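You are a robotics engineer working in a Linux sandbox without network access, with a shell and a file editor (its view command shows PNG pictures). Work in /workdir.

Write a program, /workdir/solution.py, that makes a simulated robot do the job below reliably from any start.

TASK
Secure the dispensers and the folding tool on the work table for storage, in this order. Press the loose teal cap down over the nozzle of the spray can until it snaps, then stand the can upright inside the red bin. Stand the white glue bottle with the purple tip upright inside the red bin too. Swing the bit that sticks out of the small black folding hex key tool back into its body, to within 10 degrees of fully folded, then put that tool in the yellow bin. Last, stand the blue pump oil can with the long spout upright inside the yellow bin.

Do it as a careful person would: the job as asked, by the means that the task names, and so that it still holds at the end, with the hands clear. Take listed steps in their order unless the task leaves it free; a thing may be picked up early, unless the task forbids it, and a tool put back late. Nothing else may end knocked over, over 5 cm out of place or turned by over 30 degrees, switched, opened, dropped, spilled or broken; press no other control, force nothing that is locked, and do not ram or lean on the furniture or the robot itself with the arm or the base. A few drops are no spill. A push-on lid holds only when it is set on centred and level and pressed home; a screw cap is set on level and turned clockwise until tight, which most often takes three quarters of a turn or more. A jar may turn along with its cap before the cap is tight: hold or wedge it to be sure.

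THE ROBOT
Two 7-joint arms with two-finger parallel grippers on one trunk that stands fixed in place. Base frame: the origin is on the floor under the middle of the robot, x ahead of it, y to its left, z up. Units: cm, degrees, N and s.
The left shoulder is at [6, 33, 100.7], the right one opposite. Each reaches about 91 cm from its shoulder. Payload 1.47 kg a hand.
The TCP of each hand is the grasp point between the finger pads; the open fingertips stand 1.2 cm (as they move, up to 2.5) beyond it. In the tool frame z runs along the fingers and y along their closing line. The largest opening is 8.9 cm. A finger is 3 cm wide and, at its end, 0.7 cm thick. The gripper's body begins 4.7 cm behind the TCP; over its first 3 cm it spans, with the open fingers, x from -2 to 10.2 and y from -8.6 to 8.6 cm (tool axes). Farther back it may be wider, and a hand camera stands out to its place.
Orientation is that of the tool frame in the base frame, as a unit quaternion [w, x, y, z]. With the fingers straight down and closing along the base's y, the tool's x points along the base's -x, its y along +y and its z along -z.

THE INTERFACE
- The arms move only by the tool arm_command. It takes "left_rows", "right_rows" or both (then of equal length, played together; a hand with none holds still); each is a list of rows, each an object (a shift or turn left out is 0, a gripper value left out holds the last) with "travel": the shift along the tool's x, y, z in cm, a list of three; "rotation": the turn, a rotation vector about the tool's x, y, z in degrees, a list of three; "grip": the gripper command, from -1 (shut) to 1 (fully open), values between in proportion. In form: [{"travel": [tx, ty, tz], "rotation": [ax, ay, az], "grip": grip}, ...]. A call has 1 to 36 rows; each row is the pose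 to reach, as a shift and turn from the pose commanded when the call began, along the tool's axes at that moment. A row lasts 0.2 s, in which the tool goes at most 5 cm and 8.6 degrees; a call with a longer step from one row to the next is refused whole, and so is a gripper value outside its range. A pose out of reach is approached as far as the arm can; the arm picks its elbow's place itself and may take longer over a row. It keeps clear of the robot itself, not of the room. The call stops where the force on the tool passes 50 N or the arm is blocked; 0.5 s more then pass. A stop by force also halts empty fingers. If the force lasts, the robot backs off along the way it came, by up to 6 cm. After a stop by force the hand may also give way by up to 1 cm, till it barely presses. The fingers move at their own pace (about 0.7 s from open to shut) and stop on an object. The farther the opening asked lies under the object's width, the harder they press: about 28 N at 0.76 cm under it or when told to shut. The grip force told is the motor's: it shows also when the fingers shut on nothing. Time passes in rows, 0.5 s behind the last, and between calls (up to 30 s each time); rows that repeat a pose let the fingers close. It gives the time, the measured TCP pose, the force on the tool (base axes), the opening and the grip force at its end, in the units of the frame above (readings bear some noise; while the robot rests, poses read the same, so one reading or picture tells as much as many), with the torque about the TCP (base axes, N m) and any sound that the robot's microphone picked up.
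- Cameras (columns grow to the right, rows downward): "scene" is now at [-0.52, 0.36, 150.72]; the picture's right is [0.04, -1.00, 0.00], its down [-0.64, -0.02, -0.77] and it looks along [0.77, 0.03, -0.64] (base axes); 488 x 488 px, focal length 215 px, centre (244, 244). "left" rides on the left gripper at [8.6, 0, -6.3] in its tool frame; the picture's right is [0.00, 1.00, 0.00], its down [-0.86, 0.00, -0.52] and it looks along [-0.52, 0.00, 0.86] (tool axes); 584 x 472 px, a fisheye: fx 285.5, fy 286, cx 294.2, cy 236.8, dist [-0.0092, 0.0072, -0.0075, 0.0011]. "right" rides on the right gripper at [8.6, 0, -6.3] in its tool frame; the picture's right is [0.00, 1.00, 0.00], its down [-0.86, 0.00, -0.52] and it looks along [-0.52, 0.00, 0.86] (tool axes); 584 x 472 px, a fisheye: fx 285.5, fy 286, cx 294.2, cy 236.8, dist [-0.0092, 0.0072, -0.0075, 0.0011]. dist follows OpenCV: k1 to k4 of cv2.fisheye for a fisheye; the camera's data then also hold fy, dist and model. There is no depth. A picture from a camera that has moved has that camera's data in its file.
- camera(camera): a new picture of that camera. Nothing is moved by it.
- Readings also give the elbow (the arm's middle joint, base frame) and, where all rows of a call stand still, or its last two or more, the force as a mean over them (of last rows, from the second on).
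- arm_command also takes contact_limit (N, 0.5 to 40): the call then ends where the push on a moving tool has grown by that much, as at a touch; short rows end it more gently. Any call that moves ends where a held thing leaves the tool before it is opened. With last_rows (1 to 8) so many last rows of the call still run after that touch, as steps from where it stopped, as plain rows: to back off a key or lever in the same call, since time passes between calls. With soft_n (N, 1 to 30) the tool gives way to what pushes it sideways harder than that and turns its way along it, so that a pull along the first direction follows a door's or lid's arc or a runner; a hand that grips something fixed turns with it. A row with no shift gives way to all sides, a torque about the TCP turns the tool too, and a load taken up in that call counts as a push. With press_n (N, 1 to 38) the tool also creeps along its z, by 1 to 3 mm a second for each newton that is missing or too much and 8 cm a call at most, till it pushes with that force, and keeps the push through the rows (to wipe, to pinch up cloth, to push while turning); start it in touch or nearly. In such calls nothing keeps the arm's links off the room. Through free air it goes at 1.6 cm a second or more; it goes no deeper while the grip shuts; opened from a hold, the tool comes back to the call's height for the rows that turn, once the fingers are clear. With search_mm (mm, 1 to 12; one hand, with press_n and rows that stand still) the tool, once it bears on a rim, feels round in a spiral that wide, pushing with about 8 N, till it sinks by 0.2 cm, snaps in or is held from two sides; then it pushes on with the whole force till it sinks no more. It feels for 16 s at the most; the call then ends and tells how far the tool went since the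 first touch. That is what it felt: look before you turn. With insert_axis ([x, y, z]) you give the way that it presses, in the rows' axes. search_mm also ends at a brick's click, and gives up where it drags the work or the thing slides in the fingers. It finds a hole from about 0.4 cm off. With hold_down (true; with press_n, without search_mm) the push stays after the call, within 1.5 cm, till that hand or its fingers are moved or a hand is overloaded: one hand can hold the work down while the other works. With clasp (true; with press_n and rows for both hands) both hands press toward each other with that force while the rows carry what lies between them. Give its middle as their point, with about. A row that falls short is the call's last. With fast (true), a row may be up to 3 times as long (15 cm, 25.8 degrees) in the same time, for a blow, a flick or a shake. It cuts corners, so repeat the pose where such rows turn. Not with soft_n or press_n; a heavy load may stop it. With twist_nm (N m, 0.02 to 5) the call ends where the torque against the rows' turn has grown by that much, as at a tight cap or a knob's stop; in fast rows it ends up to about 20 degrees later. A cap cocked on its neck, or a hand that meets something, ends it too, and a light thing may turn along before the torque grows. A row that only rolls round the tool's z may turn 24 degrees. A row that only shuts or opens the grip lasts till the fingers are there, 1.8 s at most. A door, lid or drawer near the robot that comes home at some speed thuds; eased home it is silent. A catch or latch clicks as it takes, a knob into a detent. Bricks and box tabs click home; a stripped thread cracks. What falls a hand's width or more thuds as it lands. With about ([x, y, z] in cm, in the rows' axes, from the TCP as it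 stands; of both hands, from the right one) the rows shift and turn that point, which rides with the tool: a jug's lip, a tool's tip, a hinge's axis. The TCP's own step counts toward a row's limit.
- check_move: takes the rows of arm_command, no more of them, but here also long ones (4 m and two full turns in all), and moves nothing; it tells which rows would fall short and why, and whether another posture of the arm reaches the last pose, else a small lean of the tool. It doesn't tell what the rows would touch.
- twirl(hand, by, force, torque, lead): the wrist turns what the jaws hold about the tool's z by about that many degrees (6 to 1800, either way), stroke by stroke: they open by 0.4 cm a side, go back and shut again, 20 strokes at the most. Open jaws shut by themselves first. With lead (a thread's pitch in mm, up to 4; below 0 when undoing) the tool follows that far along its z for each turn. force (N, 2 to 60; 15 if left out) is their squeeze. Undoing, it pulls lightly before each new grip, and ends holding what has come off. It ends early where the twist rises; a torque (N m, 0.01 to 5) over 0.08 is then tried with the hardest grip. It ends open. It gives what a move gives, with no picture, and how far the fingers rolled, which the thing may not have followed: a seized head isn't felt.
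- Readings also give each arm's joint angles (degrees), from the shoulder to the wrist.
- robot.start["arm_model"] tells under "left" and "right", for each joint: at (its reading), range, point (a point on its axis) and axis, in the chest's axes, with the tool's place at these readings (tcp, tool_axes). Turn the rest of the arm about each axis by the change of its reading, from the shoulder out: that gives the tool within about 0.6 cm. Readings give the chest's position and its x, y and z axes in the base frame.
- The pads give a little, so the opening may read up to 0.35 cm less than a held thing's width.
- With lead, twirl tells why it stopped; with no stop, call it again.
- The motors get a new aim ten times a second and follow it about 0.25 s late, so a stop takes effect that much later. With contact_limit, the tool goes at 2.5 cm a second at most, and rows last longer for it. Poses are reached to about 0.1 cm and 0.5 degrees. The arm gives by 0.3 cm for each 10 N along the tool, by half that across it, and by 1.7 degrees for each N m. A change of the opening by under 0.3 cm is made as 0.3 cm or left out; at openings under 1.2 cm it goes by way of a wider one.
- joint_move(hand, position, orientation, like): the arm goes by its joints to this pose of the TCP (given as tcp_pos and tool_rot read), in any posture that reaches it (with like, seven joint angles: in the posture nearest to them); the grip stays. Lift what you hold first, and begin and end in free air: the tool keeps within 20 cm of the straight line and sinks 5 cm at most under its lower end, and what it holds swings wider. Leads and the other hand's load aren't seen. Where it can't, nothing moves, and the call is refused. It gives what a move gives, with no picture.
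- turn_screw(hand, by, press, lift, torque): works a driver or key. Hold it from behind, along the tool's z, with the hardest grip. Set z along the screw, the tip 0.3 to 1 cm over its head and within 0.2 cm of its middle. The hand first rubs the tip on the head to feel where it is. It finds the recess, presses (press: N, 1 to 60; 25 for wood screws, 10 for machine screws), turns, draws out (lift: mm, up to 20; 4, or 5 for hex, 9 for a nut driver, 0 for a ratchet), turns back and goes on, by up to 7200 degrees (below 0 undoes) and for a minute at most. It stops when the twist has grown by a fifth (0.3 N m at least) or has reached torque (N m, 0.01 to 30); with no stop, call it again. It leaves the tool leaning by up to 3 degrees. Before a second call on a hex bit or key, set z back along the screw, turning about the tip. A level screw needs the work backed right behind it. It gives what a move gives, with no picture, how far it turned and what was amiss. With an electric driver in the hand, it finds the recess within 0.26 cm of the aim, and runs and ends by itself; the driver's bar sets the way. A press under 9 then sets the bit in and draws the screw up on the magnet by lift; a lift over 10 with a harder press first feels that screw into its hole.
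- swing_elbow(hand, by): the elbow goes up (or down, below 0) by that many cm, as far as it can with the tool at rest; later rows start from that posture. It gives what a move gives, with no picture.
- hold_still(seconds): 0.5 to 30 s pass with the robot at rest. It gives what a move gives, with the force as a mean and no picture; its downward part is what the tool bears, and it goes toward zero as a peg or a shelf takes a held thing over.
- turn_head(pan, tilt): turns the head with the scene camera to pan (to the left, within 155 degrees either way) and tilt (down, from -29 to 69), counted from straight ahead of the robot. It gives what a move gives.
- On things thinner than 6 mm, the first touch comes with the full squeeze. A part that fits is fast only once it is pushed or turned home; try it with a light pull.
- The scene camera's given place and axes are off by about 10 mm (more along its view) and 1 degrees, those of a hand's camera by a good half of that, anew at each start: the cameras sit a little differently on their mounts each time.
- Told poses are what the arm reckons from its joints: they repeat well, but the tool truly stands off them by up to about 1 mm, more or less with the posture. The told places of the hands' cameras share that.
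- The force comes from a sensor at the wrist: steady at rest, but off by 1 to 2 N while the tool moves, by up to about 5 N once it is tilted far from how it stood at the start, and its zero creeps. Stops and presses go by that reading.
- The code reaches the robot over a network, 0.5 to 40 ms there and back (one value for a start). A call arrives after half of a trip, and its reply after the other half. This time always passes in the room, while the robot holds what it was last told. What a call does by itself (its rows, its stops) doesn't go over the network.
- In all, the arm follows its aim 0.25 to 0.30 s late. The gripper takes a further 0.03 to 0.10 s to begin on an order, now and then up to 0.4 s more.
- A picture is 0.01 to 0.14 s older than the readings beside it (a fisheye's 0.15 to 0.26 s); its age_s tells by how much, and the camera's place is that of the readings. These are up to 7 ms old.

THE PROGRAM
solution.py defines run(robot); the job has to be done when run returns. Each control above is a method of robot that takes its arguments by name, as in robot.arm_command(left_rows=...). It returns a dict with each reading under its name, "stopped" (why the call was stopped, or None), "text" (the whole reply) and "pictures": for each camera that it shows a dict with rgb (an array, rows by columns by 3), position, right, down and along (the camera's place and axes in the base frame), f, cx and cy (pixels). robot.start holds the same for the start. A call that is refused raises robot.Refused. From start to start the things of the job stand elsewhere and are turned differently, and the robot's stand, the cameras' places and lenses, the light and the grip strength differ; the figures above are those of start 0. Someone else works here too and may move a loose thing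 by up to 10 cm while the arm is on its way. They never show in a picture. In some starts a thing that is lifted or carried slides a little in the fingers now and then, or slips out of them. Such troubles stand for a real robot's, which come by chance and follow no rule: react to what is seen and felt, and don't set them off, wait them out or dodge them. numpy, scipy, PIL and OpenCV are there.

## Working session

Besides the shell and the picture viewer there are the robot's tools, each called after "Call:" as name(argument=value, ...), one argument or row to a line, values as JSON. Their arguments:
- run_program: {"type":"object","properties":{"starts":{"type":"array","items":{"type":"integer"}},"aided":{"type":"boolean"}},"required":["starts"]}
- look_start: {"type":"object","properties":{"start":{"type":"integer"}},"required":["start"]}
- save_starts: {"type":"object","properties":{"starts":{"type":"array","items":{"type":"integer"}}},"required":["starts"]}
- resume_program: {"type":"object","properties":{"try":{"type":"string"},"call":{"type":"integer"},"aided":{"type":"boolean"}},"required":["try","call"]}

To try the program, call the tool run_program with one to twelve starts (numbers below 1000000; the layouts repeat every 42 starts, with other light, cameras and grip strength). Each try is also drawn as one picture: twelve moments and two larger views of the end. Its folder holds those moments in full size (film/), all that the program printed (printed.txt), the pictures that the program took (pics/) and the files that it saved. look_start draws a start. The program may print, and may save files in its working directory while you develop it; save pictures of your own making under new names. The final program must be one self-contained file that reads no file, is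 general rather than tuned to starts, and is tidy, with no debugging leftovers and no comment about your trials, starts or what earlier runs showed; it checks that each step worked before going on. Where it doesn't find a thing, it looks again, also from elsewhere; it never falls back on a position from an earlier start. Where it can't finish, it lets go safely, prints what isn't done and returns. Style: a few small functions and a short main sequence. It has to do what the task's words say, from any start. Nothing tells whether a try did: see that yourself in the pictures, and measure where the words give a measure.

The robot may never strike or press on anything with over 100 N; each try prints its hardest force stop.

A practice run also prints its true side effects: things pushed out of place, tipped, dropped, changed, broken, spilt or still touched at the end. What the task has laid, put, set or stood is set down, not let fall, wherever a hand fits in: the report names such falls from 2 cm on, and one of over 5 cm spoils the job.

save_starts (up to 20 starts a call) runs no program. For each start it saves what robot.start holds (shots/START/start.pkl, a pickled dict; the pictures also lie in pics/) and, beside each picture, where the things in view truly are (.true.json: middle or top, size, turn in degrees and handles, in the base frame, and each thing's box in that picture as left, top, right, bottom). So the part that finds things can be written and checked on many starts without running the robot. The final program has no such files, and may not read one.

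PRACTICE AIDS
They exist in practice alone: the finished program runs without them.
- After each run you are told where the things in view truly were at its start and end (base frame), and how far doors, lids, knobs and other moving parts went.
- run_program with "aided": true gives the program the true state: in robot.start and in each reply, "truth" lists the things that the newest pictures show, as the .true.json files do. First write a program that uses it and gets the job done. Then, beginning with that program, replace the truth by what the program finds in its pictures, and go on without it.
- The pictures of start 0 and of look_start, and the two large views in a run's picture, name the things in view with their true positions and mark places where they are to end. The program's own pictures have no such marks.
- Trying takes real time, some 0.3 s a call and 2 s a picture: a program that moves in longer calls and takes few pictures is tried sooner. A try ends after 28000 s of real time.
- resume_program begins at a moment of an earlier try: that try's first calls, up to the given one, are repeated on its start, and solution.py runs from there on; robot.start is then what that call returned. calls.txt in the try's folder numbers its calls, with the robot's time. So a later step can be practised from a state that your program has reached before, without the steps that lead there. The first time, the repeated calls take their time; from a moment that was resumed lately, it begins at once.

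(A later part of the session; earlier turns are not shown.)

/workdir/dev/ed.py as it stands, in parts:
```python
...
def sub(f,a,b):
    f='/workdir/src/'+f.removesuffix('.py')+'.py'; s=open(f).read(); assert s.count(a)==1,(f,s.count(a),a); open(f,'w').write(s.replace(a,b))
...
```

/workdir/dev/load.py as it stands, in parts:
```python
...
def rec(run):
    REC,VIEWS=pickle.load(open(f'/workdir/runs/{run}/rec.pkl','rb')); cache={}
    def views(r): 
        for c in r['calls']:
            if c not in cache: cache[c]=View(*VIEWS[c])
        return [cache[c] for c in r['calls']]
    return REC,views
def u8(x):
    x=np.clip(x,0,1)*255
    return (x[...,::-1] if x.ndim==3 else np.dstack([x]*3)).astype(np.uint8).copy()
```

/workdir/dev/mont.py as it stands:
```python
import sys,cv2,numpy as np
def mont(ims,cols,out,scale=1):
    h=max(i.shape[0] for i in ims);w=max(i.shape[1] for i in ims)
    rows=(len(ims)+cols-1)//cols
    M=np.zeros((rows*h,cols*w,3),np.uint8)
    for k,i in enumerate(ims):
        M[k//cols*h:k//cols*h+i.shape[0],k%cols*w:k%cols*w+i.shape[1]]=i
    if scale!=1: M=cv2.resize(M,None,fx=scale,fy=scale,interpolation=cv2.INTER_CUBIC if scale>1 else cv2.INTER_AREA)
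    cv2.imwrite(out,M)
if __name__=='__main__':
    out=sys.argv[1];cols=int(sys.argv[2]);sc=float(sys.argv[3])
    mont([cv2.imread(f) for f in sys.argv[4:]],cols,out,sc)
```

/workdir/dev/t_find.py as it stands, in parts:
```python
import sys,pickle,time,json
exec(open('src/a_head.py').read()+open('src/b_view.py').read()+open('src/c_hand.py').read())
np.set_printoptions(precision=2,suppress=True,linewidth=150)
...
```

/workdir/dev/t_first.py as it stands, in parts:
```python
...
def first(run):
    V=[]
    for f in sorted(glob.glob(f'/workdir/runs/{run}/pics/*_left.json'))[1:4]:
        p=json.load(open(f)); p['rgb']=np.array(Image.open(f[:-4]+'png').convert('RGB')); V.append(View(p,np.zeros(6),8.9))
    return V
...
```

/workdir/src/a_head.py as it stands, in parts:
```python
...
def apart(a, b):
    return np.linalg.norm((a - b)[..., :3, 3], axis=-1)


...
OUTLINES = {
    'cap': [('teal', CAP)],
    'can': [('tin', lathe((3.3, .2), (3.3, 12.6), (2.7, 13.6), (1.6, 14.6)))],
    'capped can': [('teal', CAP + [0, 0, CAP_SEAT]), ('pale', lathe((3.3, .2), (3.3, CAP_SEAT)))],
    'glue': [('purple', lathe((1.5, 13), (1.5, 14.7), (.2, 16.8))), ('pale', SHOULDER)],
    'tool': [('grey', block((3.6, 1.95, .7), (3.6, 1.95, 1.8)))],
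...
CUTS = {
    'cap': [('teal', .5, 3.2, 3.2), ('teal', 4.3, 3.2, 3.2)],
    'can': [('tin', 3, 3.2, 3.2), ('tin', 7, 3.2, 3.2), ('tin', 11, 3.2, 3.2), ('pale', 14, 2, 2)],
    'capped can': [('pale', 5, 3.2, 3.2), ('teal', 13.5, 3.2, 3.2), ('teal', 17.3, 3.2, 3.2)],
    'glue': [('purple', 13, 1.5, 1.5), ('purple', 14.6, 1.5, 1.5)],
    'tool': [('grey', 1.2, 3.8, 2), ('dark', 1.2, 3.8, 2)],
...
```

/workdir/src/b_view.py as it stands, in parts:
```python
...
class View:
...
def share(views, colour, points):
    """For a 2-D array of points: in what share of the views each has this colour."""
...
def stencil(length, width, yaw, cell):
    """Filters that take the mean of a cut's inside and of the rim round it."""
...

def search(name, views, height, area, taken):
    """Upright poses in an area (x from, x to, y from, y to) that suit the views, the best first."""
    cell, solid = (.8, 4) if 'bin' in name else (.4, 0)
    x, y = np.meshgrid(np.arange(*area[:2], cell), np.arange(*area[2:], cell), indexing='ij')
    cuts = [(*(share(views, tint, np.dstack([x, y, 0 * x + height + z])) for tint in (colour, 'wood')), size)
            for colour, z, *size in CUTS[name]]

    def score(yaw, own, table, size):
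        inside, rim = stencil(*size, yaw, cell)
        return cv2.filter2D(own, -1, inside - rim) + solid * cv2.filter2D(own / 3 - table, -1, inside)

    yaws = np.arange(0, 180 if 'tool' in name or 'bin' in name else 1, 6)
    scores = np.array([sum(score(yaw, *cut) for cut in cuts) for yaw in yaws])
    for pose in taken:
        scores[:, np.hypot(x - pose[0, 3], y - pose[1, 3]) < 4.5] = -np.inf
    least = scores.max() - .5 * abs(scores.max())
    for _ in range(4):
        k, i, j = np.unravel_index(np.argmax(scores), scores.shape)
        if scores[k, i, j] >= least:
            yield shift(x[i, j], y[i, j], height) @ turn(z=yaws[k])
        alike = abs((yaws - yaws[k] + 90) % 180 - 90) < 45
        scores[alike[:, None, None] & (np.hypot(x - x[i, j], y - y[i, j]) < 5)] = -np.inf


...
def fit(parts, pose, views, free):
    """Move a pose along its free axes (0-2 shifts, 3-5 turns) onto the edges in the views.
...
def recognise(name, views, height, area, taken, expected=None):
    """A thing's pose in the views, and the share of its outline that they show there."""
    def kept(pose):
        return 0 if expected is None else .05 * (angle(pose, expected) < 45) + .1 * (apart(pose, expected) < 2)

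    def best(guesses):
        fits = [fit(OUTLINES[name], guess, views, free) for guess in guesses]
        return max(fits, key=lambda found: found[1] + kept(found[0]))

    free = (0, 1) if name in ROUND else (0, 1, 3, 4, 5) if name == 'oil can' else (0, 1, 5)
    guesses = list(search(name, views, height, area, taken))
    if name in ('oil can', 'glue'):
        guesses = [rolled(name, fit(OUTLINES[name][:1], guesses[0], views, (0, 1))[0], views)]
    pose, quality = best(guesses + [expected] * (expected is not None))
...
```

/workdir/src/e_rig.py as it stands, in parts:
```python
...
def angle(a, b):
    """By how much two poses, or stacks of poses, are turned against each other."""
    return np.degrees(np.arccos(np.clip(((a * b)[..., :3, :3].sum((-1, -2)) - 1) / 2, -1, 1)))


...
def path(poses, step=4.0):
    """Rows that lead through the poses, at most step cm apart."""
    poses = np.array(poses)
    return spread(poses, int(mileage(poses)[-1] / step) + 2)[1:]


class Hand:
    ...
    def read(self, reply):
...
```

```bash
cd /workdir; sed -n 291,570p src/h_job.py; cat dev/log.py; cat dev/t_can3.py; cat dev/t_reg.py; cat dev/t_regsum.py
```

```text
    bearings = range(0, 360, 30) if flat else (-30, 0, 30, 150, 180, 210)
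    for hand, bearing, length in itertools.product(bench.hands, bearings, (4, 7)):
        frame = foot @ turn(z=bearing)
        pull = shift(*frame[:3, 0] * length)
        poses, costs = options((frame @ shift(off) @ turn(z=yaw) @ press_at(top, tilt).pose, tilt / 40)
                               for yaw in range(0, 360, 30) for off, tilt in presses)
        merits = np.min([merits_of(bench, hand, ends, hand_points(0), around, (HOVER, 0))
                         for ends in (poses, pull @ poses)], 0) - costs
        if merits.max() > -np.inf and room(place(pull, body), around, bench.wall) > .5:
            best = poses[np.argmax(merits)]
            ring = place(pull @ foot, lathe((6 if name == 'tool' else 11, bench.height + 1)))
            merit = merits.max() + 3 * room(ring[:, None], around, bench.wall).mean() + length / 4
            merit -= np.linalg.norm(bench.free - ring.mean(0)[:2], axis=1).min() / 3
            merit -= max(bench.area[0] + 12 - ring[:, 0].mean(), 0)
            merit -= 2 * shortfall(pull[None], body, bench.height + bench.clutter)[0]
            merit -= sum(2 * (apart(pull @ best, end) < 4) for end in bench.tried)
            plans.append((merit, hand, best, pull))
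    return best_of(plans)


def drag(bench, name, hand, pose, pull):
    """Draw a thing along with the shut fingertips on its top."""
    come_over(bench, hand, name, pose, 0)
    bench.tried.append(pull @ pose)
    if hand.glide(shift(z=-1.5) @ pose, step=.3, contact_limit=3):
        hand.glide(pull @ hand.pose, step=.3, press_n=4)
        bench.things[name] = pull @ bench.things[name]
    withdraw(bench, hand, hand.pose)


def liftable(bench, name):
    return name == 'cap' or lean_of(bench.things[name]) < 25


def rearrange(bench, name):
    """Bring a thing that no hand can take where it has to go into a better state or place."""
    lean = lean_of(bench.things[name])
    if liftable(bench, name) and relocate(bench, name):
        return
    if found := name in NECKS and lean > FALLEN and plan_righting(bench, name):
        stand_up(bench, name, *found)
    elif found := (name == 'tool' or name in NECKS and lean > 65) and plan_dragging(bench, name):
        drag(bench, name, *found)
    else:
        make_room(bench, name)


def move(bench, name):
    """Take a thing to its home, or do what has to come before that; gives whether it is home."""
    if found := liftable(bench, name) and plan(bench, name, homes):
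        pick(bench, name, *found)
        if put_home(bench, found[0]):
            return True
        put_aside(bench, found[0])
    else:
        rearrange(bench, name)
    return False


# ---------------------------------------------------------------- the steps of the job

def come_to_cap(bench, grasps, yaws, opening):
    """Hover over the cap on the can; gives the hand and the pose to go down to."""
    choices = options((bench.things['capped can'] @ turn(z=yaw), 0) for yaw in yaws)
    plans = [(merit, hand, pose) for hand, grasp in itertools.product(bench.hands, grasps)
             for pose, merit in zip(*rate(bench, hand, choices, grasp, hand_points(opening),
                                          bench.without('capped can')))]
    if not plans:
        raise Trouble('no hand can get at the cap')
    hand, pose = best_of(plans)
    come_over(bench, hand, 'capped can', pose, opening)
    return hand, pose


def press_cap(bench):
    """Press on the cap with shut fingers, and harder if no snap has been heard."""
    hand, pose = come_to_cap(bench, PRESSES, range(0, 360, 15), 0)
    hand.glide(shift(z=2) @ pose)
    hand.glide(shift(z=-3) @ pose, step=.15, contact_limit=18)
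    if not bench.heard('snap'):
        hand.glide(shift(z=-3) @ pose, step=.15, contact_limit=20)
    withdraw(bench, hand, pose)


def centre_cap(bench, heading):
    """Line the cap up with the can by closing the fingers lightly on both."""
    yaws = [heading + side + yaw for side in (0, 180) for yaw in range(-30, 31, 15)]
    hand, pose = come_to_cap(bench, GRASPS['capped can'], yaws, 8.8)
    if not hand.glide(pose, step=1, contact_limit=5):
        hand.grip(6)
        hand.grip(8.8)
    withdraw(bench, hand, pose)


def fetch_cap(bench):
    """Bring the cap to the can; one that is upside down is first laid on its side."""
    views, pose = bench.locate('cap'), bench.things['cap']
    if lean_of(pose) > FALLEN or hollow_sign(views, pose) < .25:
        move(bench, 'cap')
    elif not relocate(bench, 'cap', side_spots):
        rearrange(bench, 'cap')


def cap_is_on(bench):
    """Look whether the cap is on the can, and take the two down as one thing or as two."""
    if 'capped can' in bench.things:
        bench.things['can'] = bench.things['cap'] = bench.things.pop('capped can')
    views = bench.locate('can')
    if share(views, 'teal', place(bench.things['can'], [lathe((2, 15), (2, 17))])).mean() > .6:
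        del bench.things['cap']
        bench.things['capped can'] = bench.things.pop('can')
    return 'capped can' in bench.things


def cap_can(bench):
    """Set the cap on the can and press it until it snaps."""
    presses = 0
    for _ in range(16):
        with contextlib.suppress(Lost):
            if not cap_is_on(bench):
                fetch_cap(bench)
                continue
            if presses:
                centre_cap(bench, 90 * presses + 45)
            press_cap(bench)
            if bench.heard('snap'):
                return
            presses += 1
    raise Trouble('the cap could not be snapped on the can')


# The shut fingertips of the pushing hand, in the tool's frame: they come over the bit, push it
# down and round the hinge, and end under the body.
SWEEP = np.array([shift(*HINGE) @ shift(ahead, 0, up) @ turn(y=-55) @ shift(z=-finger_reach(0)) for ahead, up in (
    (13, 1), (7, 4.2), (3.2, 4.2), (3.2, 0), (2.9, -1.3), (2.3, -2.3), (1.2, -3), (-1, -3.2), (-3.2, -3))])
FOLDED = 1.8    # how far the fingertips rise from there to a bit that is all the way in
BIT_SEEN, KEYS_SEEN = .17, .21


def upper_side(upturned):
    """The tool's own frame in that of the tool as it lies."""
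    return shift(z=HINGE[2]) @ turn(x=180 * upturned) @ shift(z=-HINGE[2])


def tipped_up(bench, holder, grasp, spots, upturned):
    """Over each spot, the lowest pose of the tool, nose up, in which it can be folded; and its cost."""
    pushes, pusher = upper_side(upturned) @ SWEEP[[0, 2, 5, -1]], bench.other(holder)
    skin = np.vstack([BULK['tool'], place(grasp.pose, hand_points(4.1)[::5]), *place(pushes, hand_points(0)[::5])])
    skyline, frames, costs = bench.skyline('tool') - LOW + 1, [], []
    for pitch in (0, 20, 40) if upturned else (45, 57, 68):
        poses = spots @ turn(y=-pitch)
        poses[:, 2, 3] += shortfall(poses, skin, skyline)
        margins = np.min([holder.arm.solve(poses @ grasp.pose)[1], pusher.arm.solve(poses @ pushes[-1])[1],
                          pusher.arm.solve(shift(z=ABOVE) @ poses @ pushes[0])[1]], 0)
        frames.append(poses)
        costs.append((poses[:, 2, 3] - bench.height) / 3 + np.maximum(10 - margins, 0))
    return np.array(frames)[np.argmin(costs, 0), range(len(spots))], np.min(costs, 0)


def folding_spots(bench, name, hand, grasp, upturned):
    """Spare spots on which the tool's hinge points toward the other hand, and it can be folded."""
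    spots, costs = spare_spots(bench, name, hand, grasp, np.arange(-30, 31, 15) - 90 * hand.arm.sign)
    if upturned:
        grasp = TAIL_GRASPS[0]
        costs -= merits_of(bench, hand, spots @ grasp.pose, hand_points(6.1), bench.without(name), (HOVER, 0))
    costs += tipped_up(bench, hand, grasp, spots, upturned)[1]
    return spots, np.where(costs < 25, costs, np.inf)


def sweep(pusher, frame):
    """Swing the bit round and press it in; gives whether it went in all the way."""
    way = frame @ SWEEP
    if pusher.glide(*way[1:], step=.7, contact_limit=8):
        pusher.glide(*way[max(np.argmin(apart(way, pusher.pose)) - 1, 0)::-1], step=1)
        return False
    pusher.glide(frame @ shift(z=3) @ SWEEP[-1], step=.2, contact_limit=4)
    depth = apart(way[-1], pusher.pose)
    pusher.glide(way[-1], way[-1] @ BACK, way[0], step=2)
    return abs(depth - FOLDED) < .45


def fold(bench, holder, spot, upturned):
    """Tip the tool up over a spot and fold it with the other hand; gives whether the bit is felt to be in."""
    pusher, grasp = bench.other(holder), holder.load[1]
    tipped = tipped_up(bench, holder, grasp, spot[None] @ np.linalg.inv(grasp.pose), upturned)[0][0]
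    ready = tipped @ upper_side(upturned) @ SWEEP[0]
    carry(bench, holder, shift(z=LOW) @ spot)
    pusher.grip(0)
    carry(bench, holder, tipped @ grasp.pose)
    stopped = pusher.swing(shift(z=ABOVE) @ ready) or pusher.glide(ready, step=2, contact_limit=8)
    folded = not stopped and sweep(pusher, tipped @ upper_side(upturned))
    pusher.glide(shift(z=ABOVE) @ ready)
    bench.park(pusher)
    check_hold(bench, holder)
    return folded


def fold_tool(bench, upturned):
    """Pick the tool up and fold it, or do what has to come before that; gives whether it is folded."""
    flat, spots = lean_of(bench.things['tool']) < FALLEN, functools.partial(folding_spots, upturned=upturned)
    if found := flat and plan(bench, 'tool', spots, TAIL_GRASPS if upturned else None):
        pick(bench, 'tool', *found)
        return fold(bench, found[0], best_goal(bench, found[0], spots), upturned)
    if not (flat and upturned and relocate(bench, 'tool', spots)):
        rearrange(bench, 'tool')
    return False


def is_home(bench, name):
    return bench.inside(name, TARGETS[name]) and lean_of(bench.things[name]) < FALLEN


def stow_tool(bench):
    """Fold the tool and set it down in its bin; it is folded anew after a fall, unless on its back."""
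    folded = shaken = placed = False
    for _ in range(30):
        bench.locate('yellow bin')
        views, pose = bench.locate('tool'), bench.things['tool']
        upturned = key_sign(views, pose, -1) > KEYS_SEEN
        folded = folded and (upturned or not shaken) and bit_sign(views, pose) < BIT_SEEN
        if folded and placed and is_home(bench, 'tool'):
            return
        try:
            placed = folded and move(bench, 'tool')
            folded, shaken = folded or fold_tool(bench, upturned), False
            for hand in bench.busy():
                put_aside(bench, hand)
        except Lost:
            placed, shaken = False, True
    raise Trouble('the tool could not be folded and put in the yellow bin')


def stow(bench, name):
    """Set a thing down in its bin, and again until it is seen to stand there."""
    for _ in range(15):
        bench.locate(TARGETS[name])
        bench.locate(name)
        with contextlib.suppress(Lost):
            if move(bench, name) and bench.locate(name) and is_home(bench, name):
                return
    raise Trouble(f'the {name} could not be put in the {TARGETS[name]}')


def stow_glue(bench):
    """Stow the glue, and see that the can beside it has stayed upright."""
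    stow(bench, 'glue')
    bench.locate('capped can')
    if not is_home(bench, 'capped can'):
        stow(bench, 'capped can')


def clear_hands(bench):
    """Set down whatever is still held, and take the hands away."""
    for set_free in put_aside, lower:
        for hand in bench.busy():
            with contextlib.suppress(Trouble, hand.robot.Refused):
                set_free(bench, hand)
    for hand in bench.hands:
        with contextlib.suppress(Trouble, hand.robot.Refused):
            bench.park(hand)


def run(robot):
    bench = Bench(robot)
    steps = [('finding the things', Bench.survey),
             ('capping the spray can', cap_can),
             ('standing the can in the red bin', lambda bench: stow(bench, 'capped can')),
             ('standing the glue in the red bin', stow_glue),
             ('folding the tool and putting it in the yellow bin', stow_tool),
             ('standing the oil can in the yellow bin', lambda bench: stow(bench, 'oil can'))]
    for done, (_, step) in enumerate(steps):
        try:
            step(bench)
        except (Trouble, robot.Refused) as trouble:
            print(f'Stopped: {trouble}. Not done:', '; '.join(what for what, _ in steps[done:]))
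            break
    clear_hands(bench)
# development logging, wrapped round the program's functions
import pickle,time,traceback
np.set_printoptions(precision=2,suppress=True,linewidth=150)
LOG=open('log.txt','w'); TRUTH={}; KEYS={}; REC=[]; NOW=[0]; CALLS=[0]
def lg(*a):
    print(f'[{CALLS[0]} {NOW[0]:.0f}s]',*a,file=LOG,flush=True)
def tname(t):
    n=t['name']
    if n=='parts bin': return 'yellow bin' if t['centre'][1]>20 else 'red bin'
    return {'lid':'cap','contact cleaner can':'can','glue bottle':'glue','oil can':'oil can','folding hex key tool':'tool'}.get(n)
def tpose(n):
    t=TRUTH.get('can' if n=='capped can' else n)
    if not t: return None
    P=shift(*t['centre'][:2],t['foot_top_z'][0])@turn(z=t['yaw'])
    return P@{'oil can':shift(2.9),'tool':turn(z=90),'red bin':turn(z=-90),'yellow bin':turn(z=-90)}.get(n,np.eye(4))
class Spy:
    def __init__(s,r): s.r=r; s.start=r.start; s.Refused=r.Refused; s.note(r.start,'start')
    def note(s,o,k):
        NOW[0]=o.get('time_s',NOW[0])
        for t in o.get('truth') or []:
            if t['name'].startswith('fold-out'): TRUTH['bit']=t
            if 'now' in t and 'key' in t['name']: KEYS[t['name']]=t['now']
            if 'centre' in t and 'size' in t and tname(t): TRUTH[tname(t)]=t
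        st=o.get('stopped'); hd=o['text'].partition('heard:')[2].strip()
        if st and 'changed by as much' not in st or hd: lg('  !!',k,st and st[:60],hd.split('\n')[0])
        for w in ('short','out of reach'):
            if w in o['text']: lg('  !! text',[l for l in o['text'].split('\n') if w in l][0][:200]); break
    def __getattr__(s,k):
        def f(**kw):
            try: o=getattr(s.r,k)(**kw)
            except s.r.Refused as e: CALLS[0]+=1; lg('  !! refused',k,str(e)[:300]); raise
            CALLS[0]+=1; s.note(o,k); return o
        return f
_View=View.__init__
def _vi(s,picture,mount,opening,load=None):
    _View(s,picture,mount,opening,load); s.args=(picture,np.array(mount),opening,load); s.call=CALLS[0]
View.__init__=_vi
_rem=View.remount
def _rm(s,m): _rem(s,m); s.mount=np.array(m)
View.remount=_rm
_rec=recognise
def recognise(name,views,height,area,taken,expected=None):
    p,q=_rec(name,views,height,area,taken,expected); T=tpose(name); e=''
    if T is not None: e=f"err {(p-T)[:2,3]}"+('' if name in ROUND else f" {(yaw_of(p)-yaw_of(T)+180)%360-180:.1f}")+f" ttilt {TRUTH['can' if name=='capped can' else name]['tilt']}"
    f='' if name in ROUND else f"face {facing(name,p,views):.2f}/{facing(name,p@turn(z=180),views):.2f} yaw {yaw_of(p):.0f} tilt {np.degrees(np.arccos(min(1,p[2,2]))):.0f}"
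    if name=='tool': f+=f' bit {bit_sign(views,p):.2f} keys {key_sign(views,p,-1):.2f} tbit {TRUTH.get("bit",{}).get("now")}'
    lg(f'  see {name} n{len(views)} q {q:.2f} {p[:3,3]}',f,'' if expected is None else f'moved {apart(p,expected):.1f}',e)
    REC.append(dict(name=name,calls=[v.call for v in views],height=height,area=area,taken=taken,expected=expected,true=T,truth=dict(TRUTH),pose=p,q=q))
    for v in views: VIEWS[v.call]=(v.args[0],v.mount,*v.args[2:])
    return p,q
VIEWS={}
def wrap(name,fmt=None):
    f=globals()[name]
    def g(*a,**k):
        t=time.process_time()
        try: r=f(*a,**k)
        except Exception as e:
            lg(name,'raised',repr(e)); raise
        lg(name,fmt(r,*a) if fmt else '',f'({time.process_time()-t:.0f}s)'); return r
    globals()[name]=g
def hs(h): return f"{h.side[0]} {h.pose[:3,3]} w {h.opening} F {h.force} q {np.round(h.reply[h.side+'_joint angles']).astype(int)}"
def gi(n,g): return [k for k,x in enumerate(GRASPS[n]+TAIL_GRASPS) if x.pose is g.pose]
wrap('plan',lambda r,b,n,spots,*a:f"{n} {getattr(spots,'__name__','folding')} "+(f"{r[0].side} grasp {gi(n,r[1])} gap {room(place(r[2],hand_points(r[1].width+2))[None],b.without(n),b.wall)[0]:.1f}" if r else 'NONE'))
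wrap('pick',lambda r,b,n,h,*a:hs(h)); wrap('carry',lambda r,b,h,*a:hs(h)); wrap('set_down',lambda r,b,h,*a:f'{r} {hs(h)}')
wrap('press_cap',lambda r,b:str(b.heard('snap'))); wrap('fold',lambda r,b,*a:f"{r} bit {TRUTH.get('bit',{}).get('now')} keys {list(KEYS.values())} depth {DEPTH}"); wrap('make_room'); wrap('put_home',lambda r,*a:str(r)); wrap('put_aside')
_ch=check_hold
def check_hold(b,h,*k):
    n,g=h.load; T=tpose(n)
    lg('  hold',n,h.side[0],'w',h.opening,'F',h.force,'z',round(h.pose[2,3]-g.pose[2,3]-b.height,2))
    return _ch(b,h,*k)
_wt=way_to
def way_to(b,h,goal):
    rows=_wt(b,h,goal); f=(rows@np.linalg.inv(h.load[1].pose))[:,:3,3]-[b.area[0],0,b.height]
    lg(f"  way {h.load[0]} rows {len(rows)} high {(f[:,2]>6).sum()} top {f[:,2].max():.0f} x {f[0,0]:.0f}/{f[:,0].max():.0f}/{f[-1,0]:.0f} m {h.arm.solve(rows)[1].min():.0f}"); return rows
_lg=let_go
def let_go(b,h,*a,**k):
    lg('  let_go',h.load[0],'w',h.opening,'z',round(height_of(b,h),2),'at',h.pose[:2,3]); return _lg(b,h,*a,**k)
_sv=Bench.survey
def _s(b):
    _sv(b); lg('height',round(b.height,2),'area',np.array(b.area),'free',len(b.free),[h.mount for h in b.hands])
Bench.survey=_s
_run=run
def run(robot):
    t=time.time()
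    try: _run(Spy(robot))
    except Exception: traceback.print_exc(file=LOG); LOG.flush(); raise
    finally:
        lg('real',round(time.time()-t)); pickle.dump((REC,VIEWS),open('rec.pkl','wb'))
_rf=recognise_fallen
MID={'glue':(0,0,8.75),'oil can':(-2.9,0,9.3),'capped can':(0,0,8.1),'cap':(0,0,2.3),'tool':(0,0,1.1)}
def recognise_fallen(name,views,*a):
    p,q=_rf(name,views,*a); t=TRUTH.get('can' if name=='capped can' else name)
    lg(f'  see fallen {name} n{len(views)} q {q:.2f} lean {lean_of(p):.0f}',t and f"ttilt {t['tilt']} err {place(p,[MID[name]])[0]-t['centre']}"); return p,q
wrap('plan_righting',lambda r,b,n,*a:r and f"{n} {r[0].side} w {r[1].width} tilts {(180-lean_of(r[2][[0,3,-1]])).round()} slope {np.degrees(np.arcsin(r[2][0,2,1])):.0f} m {r[0].arm.solve(r[2])[1].min():.0f}")
wrap('drag',lambda r,b,n,h,p,pull:f'{h.side} pull {pull[:2,3]} tilt {180-lean_of(p):.0f}'); wrap('grab',lambda r,b,n,h,*a:hs(h)); wrap('stand_up')
_rf2=recognise_fallen
def recognise_fallen(name,views,height,area):
    REC.append(dict(name=name,fallen=True,calls=[v.call for v in views],height=height,area=area,truth=dict(TRUTH),t=TRUTH.get('can' if name=='capped can' else name),true=None))
    for v in views: VIEWS[v.call]=(v.args[0],v.mount,*v.args[2:])
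    return _rf2(name,views,height,area)
DEPTH=[0]
_sw=sweep
def sweep(p,frame):
    lg(f'  sweep at {frame[:3,3]} pitch {np.degrees(np.arcsin(frame[2,0])):.0f} yaw {np.degrees(np.arctan2(-frame[0,1],frame[1,1])):.0f}'); g=p.glide; DEPTH[0]=None
    def glide(*a,**k):
        r=g(*a,**k)
        if k.get('contact_limit')==4: DEPTH[0]=round(apart(frame@SWEEP[-1],p.pose),2)
        return r
    p.glide=glide
    try: return _sw(p,frame)
    finally: del p.glide
exec(open('/workdir/dev/load.py').read())
import os,copy; INSET=float(os.environ.get("INSET",0))
def over(v,H,area):
    v=copy.copy(v); r,c=v.seen.shape; rays=v.rays(np.dstack(np.meshgrid(np.arange(c),np.arange(r))).astype(float))
    hit=v.origin+rays*((H-v.origin[2])/np.minimum(rays[...,2:],-.01)); on=(hit[...,0]>area[0]+INSET)&(hit[...,1]>area[2]+INSET)
    v.seen=v.seen*on; v.masks={k:m*on for k,m in v.masks.items()}; return v
out=[]
for run in sys.argv[2:]:
    run=run.split('/')[-1]
    if not os.path.exists(f'/workdir/runs/{run}/rec.pkl'): continue
    REC,views=rec(run)
    for r in REC:
        if r['name']!='can' or r['true'] is None or r['truth']['can']['tilt']>5: continue
        if len(r['calls'])<10 and os.environ.get('ONLY') or r['expected'] is not None and apart(r['expected'],r['true'])>10: continue
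        V=[over(v,REC[0]['height'],REC[0]['area']) for v in views(r)]
        p,q=recognise('can',V,r['height'],r['area'],r['taken'],r['expected'])
        out.append((run,len(V),apart(p,r['true']),q,apart(r['pose'],r['true']),r['q']))
pickle.dump(out,open(f'/tmp/can3_{sys.argv[1]}.pkl','wb'))
# regression of all recorded recognitions: t_reg.py tag runs...
exec(open('/workdir/dev/load.py').read())
res={}
for run in sys.argv[2:]:
    REC,views=rec(run)
    for k,r in enumerate(REC):
        if r.get('fallen') or r['true'] is None or r['name']=='tool on edge': continue
        t=r['truth'].get('can' if r['name']=='capped can' else r['name'])
        if t['tilt']>8 or (k>=7 and k%2): continue
        p,q=recognise(r['name'],views(r),r['height'],r['area'],r['taken'],r['expected'])
        res[run,k]=(r['name'],len(r['calls']),float(np.linalg.norm((p-r['true'])[:2,3])),0 if r['name'] in ROUND else float(abs((yaw_of(p)-yaw_of(r['true'])+180)%360-180)),q,float(np.linalg.norm((r['pose']-r['true'])[:2,3])),0 if r['name'] in ROUND else float(abs((yaw_of(r['pose'])-yaw_of(r['true'])+180)%360-180)),r['q'])
    pickle.dump(res,open(f'/tmp/reg_{sys.argv[1]}.pkl','wb'))
import pickle,sys,numpy as np
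R={}
for t in sys.argv[1:]: R.update(pickle.load(open(f'/tmp/reg_{t}.pkl','rb')))
for key in sorted({v[:2] for v in R.values()}):
    a=np.array([v[2:] for v in R.values() if v[:2]==key])
    print(key,len(a),'new err %.2f/%.2f q %.2f/%.2f flips %d'%(np.median(a[:,0]),a[:,0].max(),a[:,2].mean(),a[:,2].min(),(a[:,1]>20).sum()),'| old err %.2f/%.2f q %.2f/%.2f flips %d'%(np.median(a[:,3]),a[:,3].max(),a[:,5].mean(),a[:,5].min(),(a[:,4]>20).sum()))
for k,v in R.items():
    if v[2]>.9 and v[2]>v[5]+.3 or v[4]<v[7]-.1: print(k,v[:2],np.round(v[2:],2))
```

```bash
cd /workdir; cat dev/ed.py dev/load.py; ls runs | tr '\n' ' ' | cut -c1-3000; ls runs/*/rec.pkl | wc -l; cat /tmp/s.py
```

```text
import sys
def sub(f,a,b):
    f='/workdir/src/'+f.removesuffix('.py')+'.py'; s=open(f).read(); assert s.count(a)==1,(f,s.count(a),a); open(f,'w').write(s.replace(a,b))
def between(f,a,z,b):
    f='/workdir/src/'+f.removesuffix('.py')+'.py'; s=open(f).read(); i=s.index(a); j=s.index(z,i+1) if z else len(s); open(f,'w').write(s[:i]+b+s[j:])
exec(open('/workdir/dev/x.py').read())
from mont import mont
def survey(s):
    S,AT=pickle.load(open(f'/workdir/runs/009_start{s}/S.pkl','rb')); T=truthpose(AT)
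    V=[]
    for h in ('left','right'):
        vs=[View(x,np.zeros(6),8.9) for x in S if x['hand']==h]
        calibrate(vs); V+=vs
    return V,T
def rectify(v,P,xr,zr,res=.05):
    x,z=np.meshgrid(np.arange(*xr,res),np.arange(*zr,res)[::-1])
    pts=place(P,np.dstack([x,0*x,z]))
    im=(sample(v.rgb,v.project(pts))[...,::-1]*255).astype(np.uint8).copy()
    for k in range(int(xr[0]),int(xr[1])+1):
        if k%2==0: cv2.line(im,(int((k-xr[0])/res),0),(int((k-xr[0])/res),6 if k else 20),(255,255,255))
    for k in range(int(zr[0]),int(zr[1])+1):
        if k%2==0: cv2.line(im,(0,int((zr[1]-k)/res)),(6 if k else 20,int((zr[1]-k)/res)),(255,255,255))
    return im
def rec(run):
    REC,VIEWS=pickle.load(open(f'/workdir/runs/{run}/rec.pkl','rb')); cache={}
    def views(r): 
        for c in r['calls']:
            if c not in cache: cache[c]=View(*VIEWS[c])
        return [cache[c] for c in r['calls']]
    return REC,views
def u8(x):
    x=np.clip(x,0,1)*255
    return (x[...,::-1] if x.ndim==3 else np.dstack([x]*3)).astype(np.uint8).copy()
009_start0 009_start17 009_start26 009_start27 009_start30 009_start8 010_start1 011_start1 012_start1 013_start24 014_start9 015_start1 016_start1 016_start29 017_start1 017_start9 018_start1 018_start2 018_start27 018_start9 019_start1 019_start10 019_start11 019_start2 019_start3 019_start4 019_start5 019_start6 019_start7 019_start8 020_start1 020_start2 020_start4 020_start7 021_start1 021_start2 021_start4 021_start7 022_start1 022_start12 022_start13 022_start15 022_start16 022_start2 022_start6 022_start7 023_start10 023_start11 023_start12 023_start3 023_start4 023_start5 023_start8 023_start9 024_start10 024_start3 024_start4 024_start5 024_start8 024_start9 025_start10 025_start3 025_start4 025_start5 025_start8 025_start9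 026_start0 026_start14 026_start17 026_start18 026_start19 026_start20 026_start21 026_start22 026_start23 026_start24 027_start10 027_start18 027_start19 027_start3 027_start4 027_start9 028_start0 028_start14 028_start18 028_start24 029_start10 029_start18 029_start19 029_start3 029_start4 029_start9 030_start1 030_start16 030_start2 030_start21 030_start22 030_start25 030_start26 030_start28 030_start29 030_start5 030_start6 030_start7 031_start10 031_start19 031_start3 031_start9 032_start0 032_start1 032_start12 032_start13 032_start14 032_start17 032_start18 032_start19 032_start26 032_start30 032_start5 032_start6 033_start5 034_start5 035_start12 035_start18 035_start26 036_start44 036_start45 036_start46 036_start47 036_start49 036_start50 036_start51 036_start52 036_start53 036_start56 036_start57 036_start58 037_start50 038_start50 039_start50 040_start42 040_start43 040_start48 040_start53 040_start54 040_start55 040_start59 040_start60 040_start61 040_start62 040_start63 040_start64 041_start43 041_start62 041_start63 041_start65 041_start66 041_start67 041_start68 041_start69 041_start70 041_start71 041_start72 041_start73 
146
import pickle,numpy as np
R=pickle.load(open('/tmp/can3_a.pkl','rb'))+pickle.load(open('/tmp/can3_b.pkl','rb'))
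np.set_printoptions(precision=2,suppress=True,linewidth=150)
for n in (1,2,4,10):
    a=np.array([r[2:] for r in R if r[1]==n])
    if len(a): print(n,len(a),'new err',np.percentile(a[:,0],[50,90,100]),'q',np.percentile(a[:,1],[0,10,50]),'| old err',np.percentile(a[:,2],[50,90,100]),'q',np.percentile(a[:,3],[0,10,50]))
for r in R:
    if r[2]>r[4]+.25: print(r[:2],np.round(r[2:],2))
```

```bash
cd /workdir; cat > /tmp/e1.py <<'EOF'
exec(open('/workdir/dev/ed.py').read())
sub('b_view.py',"""def search(name, views, height, area, taken):
    \"\"\"Upright poses in an area (x from, x to, y from, y to) that suit the views, the best first.\"\"\"
""","""def search(name, views, height, area, taken):
    \"\"\"Upright poses in an area (x from, x to, y from, y to) that suit the views, the best first.

    Much in the room is as pale as the bare can, so a wide search for it gives more of them.
    \"\"\"
""")
sub('b_view.py',"""    least = scores.max() - .5 * abs(scores.max())
    for _ in range(4):
""","""    count, least = (12, -9) if name == 'can' and len(views) > 4 else (4, scores.max() - .5 * abs(scores.max()))
    for _ in range(count):
""")
sub('b_view.py',"""    def kept(pose):
        return 0 if expected is None else .05 * (angle(pose, expected) < 45) + .1 * (apart(pose, expected) < 2)

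    def best(guesses):
        fits = [fit(OUTLINES[name], guess, views, free) for guess in guesses]
        return max(fits, key=lambda found: found[1] + kept(found[0]))
""","""    def kept(pose):
        return 0 if expected is None else .05 * (angle(pose, expected) < 45) + .1 * (apart(pose, expected) < 2)

    def vacant(pose):
        return kept(pose) > .09 or all(apart(pose, other) > 3 for other in taken)

    def best(guesses):
        fits = [fit(OUTLINES[name], guess, views, free) for guess in guesses]
        return max(((pose, quality * vacant(pose)) for pose, quality in fits),
                   key=lambda found: found[1] + kept(found[0]))
""")
EOF
python /tmp/e1.py; dev/build.sh final
cat > dev/t_can4.py <<'EOF'
exec(open('/workdir/dev/load.py').read())
import os,time
out=[]
for run in sys.argv[2:]:
    run=run.split('/')[-1]
    if not os.path.exists(f'/workdir/runs/{run}/rec.pkl'): continue
    REC,views=rec(run)
    for r in REC:
        if r['name']!='can' or r['true'] is None or r['truth']['can']['tilt']>5: continue
        if len(r['calls'])<10 and not run.endswith('start70'): continue
        V=views(r); t=time.process_time()
        p,q=recognise('can',V,r['height'],r['area'],r['taken'],r['expected'])
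        out.append((run,len(V),apart(p,r['true']),q,apart(r['pose'],r['true']),r['q']))
        if run.endswith('start70'): print(out[-1],time.process_time()-t)
pickle.dump(out,open(f'/tmp/can3_{sys.argv[1]}.pkl','wb'))
EOF
export OMP_NUM_THREADS=1; (python dev/t_can4.py a runs/030_* runs/032_* runs/036_* & python dev/t_can4.py b runs/040_* runs/041_* runs/026_*; wait); python /tmp/s.py
```

```text
1675 solution.py
('041_start70', 10, np.float64(42.29651780479257), np.float64(0.3795918367346939), np.float64(42.296694077183815), np.float64(0.3795918367346939)) 1.0010008530000007
('041_start70', 2, np.float64(41.579449174291696), np.float64(0.29), np.float64(41.46785571950369), np.float64(0.29)) 0.06635333999999915
('041_start70', 4, np.float64(41.435373788884846), np.float64(0.3105263157894737), np.float64(44.81077955617985), np.float64(0.5985401459854015)) 0.18725482500000012
('041_start70', 2, np.float64(44.07104561139707), np.float64(0.365), np.float64(44.07104561139707), np.float64(0.365)) 0.10157944799999896
('041_start70', 2, np.float64(44.29982355956232), np.float64(0.34), np.float64(44.29982355956232), np.float64(0.34)) 0.10498194100000191
('041_start70', 4, np.float64(44.50317897186961), np.float64(0.33157894736842103), np.float64(44.505653237329994), np.float64(0.32894736842105265)) 0.17130532100000195
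('041_start70', 10, np.float64(0.03937996929510445), np.float64(0.6416382252559727), np.float64(0.03789759268306233), np.float64(0.6416382252559727)) 0.9978884860000008
('041_start70', 2, np.float64(0.09285984846205902), np.float64(0.6701030927835051), np.float64(0.09149343527510671), np.float64(0.6701030927835051)) 0.05347848199999916
('041_start70', 1, np.float64(0.5699845539608188), np.float64(0.4166666666666667), np.float64(0.5699845539608188), np.float64(0.4166666666666667)) 0.03645924799999989
('041_start70', 2, np.float64(0.07573853302503164), np.float64(0.5959595959595959), np.float64(0.07573853302503164), np.float64(0.5959595959595959)) 0.112848477
1 1 new err [0.57 0.57 0.57] q [0.42 0.42 0.42] | old err [0.57 0.57 0.57] q [0.42 0.42 0.42]
2 5 new err [41.58 44.21 44.3 ] q [0.29 0.31 0.36] | old err [41.47 44.21 44.3 ] q [0.29 0.31 0.36]
4 2 new err [42.97 44.2  44.5 ] q [0.31 0.31 0.32] | old err [44.66 44.78 44.81] q [0.33 0.36 0.46]
10 67 new err [ 0.14  0.22 42.3 ] q [0.38 0.59 0.73] | old err [ 0.14  0.22 42.3 ] q [0.38 0.59 0.73]
```

```bash
cd /workdir; cat > /tmp/c.py <<'EOF'
exec(open('/workdir/dev/load.py').read())
REC,views=rec('041_start70')
for r in REC:
    if r['name']=='can' and len(r['calls'])==10:
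        print(r['area'],r['true'][:3,3])
        V=views(r)
        for g in search('can',V,r['height'],r['area'],r['taken']):
            p,q=fit(OUTLINES['can'],g,V,(0,1)); print(g[:2,3].round(1),p[:2,3].round(1),round(q,2))
EOF
python /tmp/c.py; cat dev/x.py | head -20
```

```text
(np.float64(45.0), np.float64(100.0), np.float64(-66.0), 70) [50.3 19.5 71.5]
[45.  35.6] [44.7 34.6] 0.21
[80.6 -8. ] [81.7 -8.9] 0.38
[ 45.  -48.8] [ 42.2 -50.7] 0.23
[ 45.  -30.8] [ 44.6 -31. ] 0.17
[ 63.  -18.8] [ 61.6 -19.8] 0.2
[75. 36.] [74.3 35.3] 0.22
[ 67.  -65.6] [ 68.8 -67.8] 0.35
[ 45. -18.] [ 43.2 -17.5] 0.18
[ 84.2 -66. ] [ 88.5 -70.8] 0.36
[ 45.  -40.4] [ 43.5 -40.8] 0.22
[61.8 21.2] [63.3 23. ] 0.24
[ 56.2 -61.2] [ 55.2 -63. ] 0.27
[ 42.   103.   -69.    47.09] [50.3 19.5 71.5]
[50.4 20.2] [50.3 19.5] 0.64
[ 87.6 -69. ] [ 88.5 -70.9] 0.33
[80.4 -8.2] [81.8 -8.2] 0.36
[42.  -6.2] [41.9 -5.9] 0.17
[ 55.6 -67.8] [ 54.9 -69.4] 0.31
[ 66.8 -65.4] [ 68.7 -67.2] 0.43
[74. 33.] [76.  33.2] 0.27
[ 62.8 -19. ] [ 63.7 -18.6] 0.14
[42.  44.6] [42.7 45.6] 0.24
[ 63.2 -36.6] [ 62.5 -34.9] 0.29
[ 97.6 -65. ] [100.1 -65.7] 0.53
[73.6 38.6] [72.6 36.8] 0.18
# experiment harness: loads the source pieces
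import glob,pickle,sys,time
for _f in sorted(glob.glob('/workdir/src/*.py')): exec(compile(open(_f).read(),_f,'exec'))
np.set_printoptions(precision=2,suppress=True,linewidth=150)
sys.path.insert(0,'/workdir/dev')
def truthpose(AT):
    T={}
    for t in AT:
        if 'centre' not in t or 'yaw' not in t: continue
        c=t['centre']; P=shift(c[0],c[1],t['foot_top_z'][0])@turn(z=t['yaw']); n=t['name']
        if n=='parts bin': T['yellow bin' if c[1]>20 else 'red bin']=P@turn(z=-90)
        if n=='lid': T['cap']=P
        if n=='contact cleaner can': T['can']=P
        if n=='glue bottle': T['glue']=P
        if n=='oil can': T['oil can']=P@shift(2.9)
        if n=='folding hex key tool': T['tool']=P@turn(z=90)
    return T
def say(h,tag=''):
    r=h.reply; print(tag,h.side,h.pose[:3,3],'F',h.force,'w',h.opening,'gf',r[h.side+'_grip_force'],'q',np.round(r[h.side+'_joint angles']),r['stopped'],[l for l in r['text'].split('\n') if 'ound' in l or 'lick' in l])
def at(p,R):
```

```bash
cd /workdir; cat > /tmp/c.py <<'EOF'
exec(open('/workdir/dev/load.py').read())
REC,views=rec('041_start70')
rows=[]
for r in REC:
    if r['name']=='can' and len(r['calls'])==10:
        V=views(r); cell=.4
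        x, y = np.meshgrid(np.arange(35,100, cell), np.arange(-70,70, cell), indexing='ij')
        ims=[]; tot=0
        for c,z,*size in CUTS['can']:
            own=share(V,c,np.dstack([x,y,0*x+r['height']+z])); i,rim=stencil(*size,0,cell); tot=tot+cv2.filter2D(own,-1,i-rim); ims.append(u8(own))
        ims=[ims[0],ims[2],u8(tot)]
        rows.append(np.hstack(ims)); print(tot[int((50.3-35)/cell),int((19.5+70)/cell)],tot.max(),r['taken'] and [p[:2,3] for p in r['taken']])
cv2.imwrite('/tmp/a.png',np.vstack(rows))
EOF
python /tmp/c.py
```

```text
0.67749655 1.7137631 [array([ 58.64, -36.39]), array([ 63.37, -23.57]), array([51.9 , 27.91])]
1.1454073 1.5761908 [array([ 58.64, -36.39]), array([ 63.37, -23.57]), array([70.1 , 14.97]), array([62.03, 22.45])]
```

View /tmp/a.png

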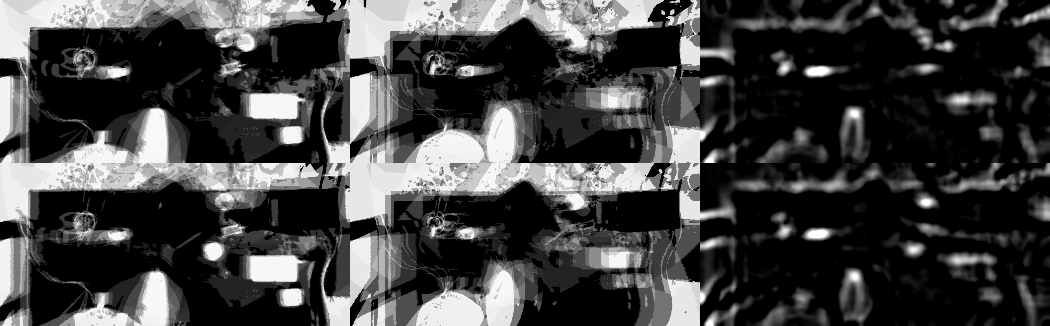

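```bash
cd /workdir; cat > /tmp/e1.py <<'EOF'
exec(open('/workdir/dev/ed.py').read())
sub('b_view.py',"""        return cv2.filter2D(own, -1, inside - rim) + solid * cv2.filter2D(own / 3 - table, -1, inside)
""","""        contrast = cv2.filter2D(own, -1, inside - rim, borderType=cv2.BORDER_REPLICATE)
        return contrast + solid * cv2.filter2D(own / 3 - table, -1, inside)
""")
EOF
python /tmp/e1.py
cat > /tmp/c.py <<'EOF'
exec(open('/workdir/dev/load.py').read())
import os
for run in sys.argv[1:]:
  run=run.split('/')[-1]
  if not os.path.exists(f'/workdir/runs/{run}/rec.pkl'): continue
  REC,views=rec(run)
  for r in REC:
    if r['name']=='can' and len(r['calls'])==10 and r['true'] is not None:
        V=views(r); L=[]
        for k,g in enumerate(search('can',V,r['height'],r['area'],r['taken'])):
            p,q=fit(OUTLINES['can'],g,V,(0,1)); L.append((apart(p,r['true'])<1,q,k,p))
        tr=[l for l in L if l[0]]; fa=max((l for l in L if not l[0]),key=lambda l:l[1])
        print(run,'rank',tr and tr[0][2],'q %.2f'%(tr[0][1] if tr else 0),'false %.2f'%fa[1],fa[3][:2,3].round(),'area',np.round(r['area']))
EOF
export OMP_NUM_THREADS=1; (python /tmp/c.py runs/030_* runs/032_* runs/036_* >/tmp/o1 & python /tmp/c.py runs/040_* runs/041_* runs/026_* > /tmp/o2; wait); cat /tmp/o1 /tmp/o2 | awk '$3!=0 || $5-$7<0.2'; cat /tmp/o1 /tmp/o2 | wc -l
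```

```text
030_start26 rank 0 q 0.57 false 0.44 [ 82. -42.] area [ 55. 110. -65.  70.]
030_start28 rank 1 q 0.56 false 0.35 [ 69. -68.] area [ 45. 100. -66.  70.]
032_start12 rank 0 q 0.61 false 0.45 [ 74. -72.] area [ 50. 105. -71.  70.]
032_start26 rank 0 q 0.56 false 0.62 [62. 28.] area [ 55. 110. -65.  70.]
036_start44 rank 0 q 0.60 false 0.43 [ 73. -72.] area [ 50. 105. -71.  70.]
036_start45 rank 0 q 0.58 false 0.42 [ 73. -72.] area [ 47. 102. -71.  70.]
036_start53 rank 0 q 0.62 false 0.46 [105. -76.] area [ 50. 105. -76.  70.]
040_start53 rank 0 q 0.63 false 0.48 [105. -77.] area [ 50. 105. -77.  70.]
040_start64 rank 0 q 0.66 false 0.50 [105. -70.] area [ 50. 105. -69.  70.]
041_start66 rank 0 q 0.67 false 0.48 [105. -76.] area [ 50. 105. -76.  70.]
041_start68 rank 0 q 0.60 false 0.64 [62. 28.] area [ 55. 110. -60.  70.]
041_start70 rank 7 q 0.54 false 0.38 [82. -9.] area [ 45. 100. -66.  70.]
041_start70 rank 0 q 0.64 false 0.54 [100. -66.] area [ 42. 103. -69.  47.]
026_start20 rank 0 q 0.73 false 0.58 [52. 28.] area [ 45. 100. -63.  70.]
67
```

```bash
cd /workdir; cat > /tmp/c2.py <<'EOF'
exec(open('/workdir/dev/load.py').read())
import os,glob
D={}
for run in sorted(glob.glob('runs/03[026]_*')+glob.glob('runs/04*')+glob.glob('runs/026*')):
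  if not os.path.exists(f'{run}/rec.pkl'): continue
  REC,_=pickle.load(open(f'{run}/rec.pkl','rb'))
  for r in REC[:8]:
    if len(r['calls'])==10 and r['true'] is not None:
        D.setdefault(r['name'],[]).append((r['true'][0,3]-r['area'][0],r['true'][0,3],r['true'][1,3],r['true'][1,3]-r['area'][2]))
for n,a in D.items(): print(n,np.min(a,0),np.max(a,0))
EOF
python /tmp/c2.py
export OMP_NUM_THREADS=1; (python dev/t_can4.py a runs/030_* runs/032_* runs/036_* & python dev/t_can4.py b runs/040_* runs/041_* runs/026_*; wait) | cut -c1-100; python /tmp/s.py
```

```text
red bin [  4.5  33.4 -18.   51.4] [17.9 72.1  1.5 68.2]
yellow bin [  4.6  36.2  36.5 105. ] [ 17.6  67.7  52.5 120.3]
oil can [  1.45  38.66 -63.75   6.95] [ 33.3   83.41 -29.94  46.06]
glue [ -1.   34.8 -45.3  25.7] [ 23.3  72.4 -18.1  46.4]
cap [ 1. 32. 18. 87.] [10. 62. 33. 96.]
can [ 1.3 32.1  1.8 66.9] [22.6 73.2 28.3 92.6]
tool [ 3.6 39.7  5.5 74.6] [43.6 77.2 28.1 99.1]
('041_start70', 10, np.float64(0.033750209259047204), np.float64(0.5418894830659536), np.float64(42.
('041_start70', 2, np.float64(41.579449174291696), np.float64(0.29), np.float64(41.46785571950369), 
('041_start70', 4, np.float64(41.435373788884846), np.float64(0.3105263157894737), np.float64(44.810
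('041_start70', 2, np.float64(44.07104561139707), np.float64(0.365), np.float64(44.07104561139707), 
('041_start70', 2, np.float64(44.29982355956232), np.float64(0.34), np.float64(44.29982355956232), n
('041_start70', 4, np.float64(44.50317897186961), np.float64(0.33157894736842103), np.float64(44.505
('041_start70', 10, np.float64(0.03937996929510445), np.float64(0.6416382252559727), np.float64(0.03
('041_start70', 2, np.float64(0.09285984846205902), np.float64(0.6701030927835051), np.float64(0.091
('041_start70', 1, np.float64(0.5699845539608188), np.float64(0.4166666666666667), np.float64(0.5699
('041_start70', 2, np.float64(0.07573853302503164), np.float64(0.5959595959595959), np.float64(0.075
1 1 new err [0.57 0.57 0.57] q [0.42 0.42 0.42] | old err [0.57 0.57 0.57] q [0.42 0.42 0.42]
2 5 new err [41.58 44.21 44.3 ] q [0.29 0.31 0.36] | old err [41.47 44.21 44.3 ] q [0.29 0.31 0.36]
4 2 new err [42.97 44.2  44.5 ] q [0.31 0.31 0.32] | old err [44.66 44.78 44.81] q [0.33 0.36 0.46]
10 67 new err [0.13 0.22 0.33] q [0.54 0.59 0.73] | old err [ 0.14  0.22 42.3 ] q [0.38 0.59 0.73]
```

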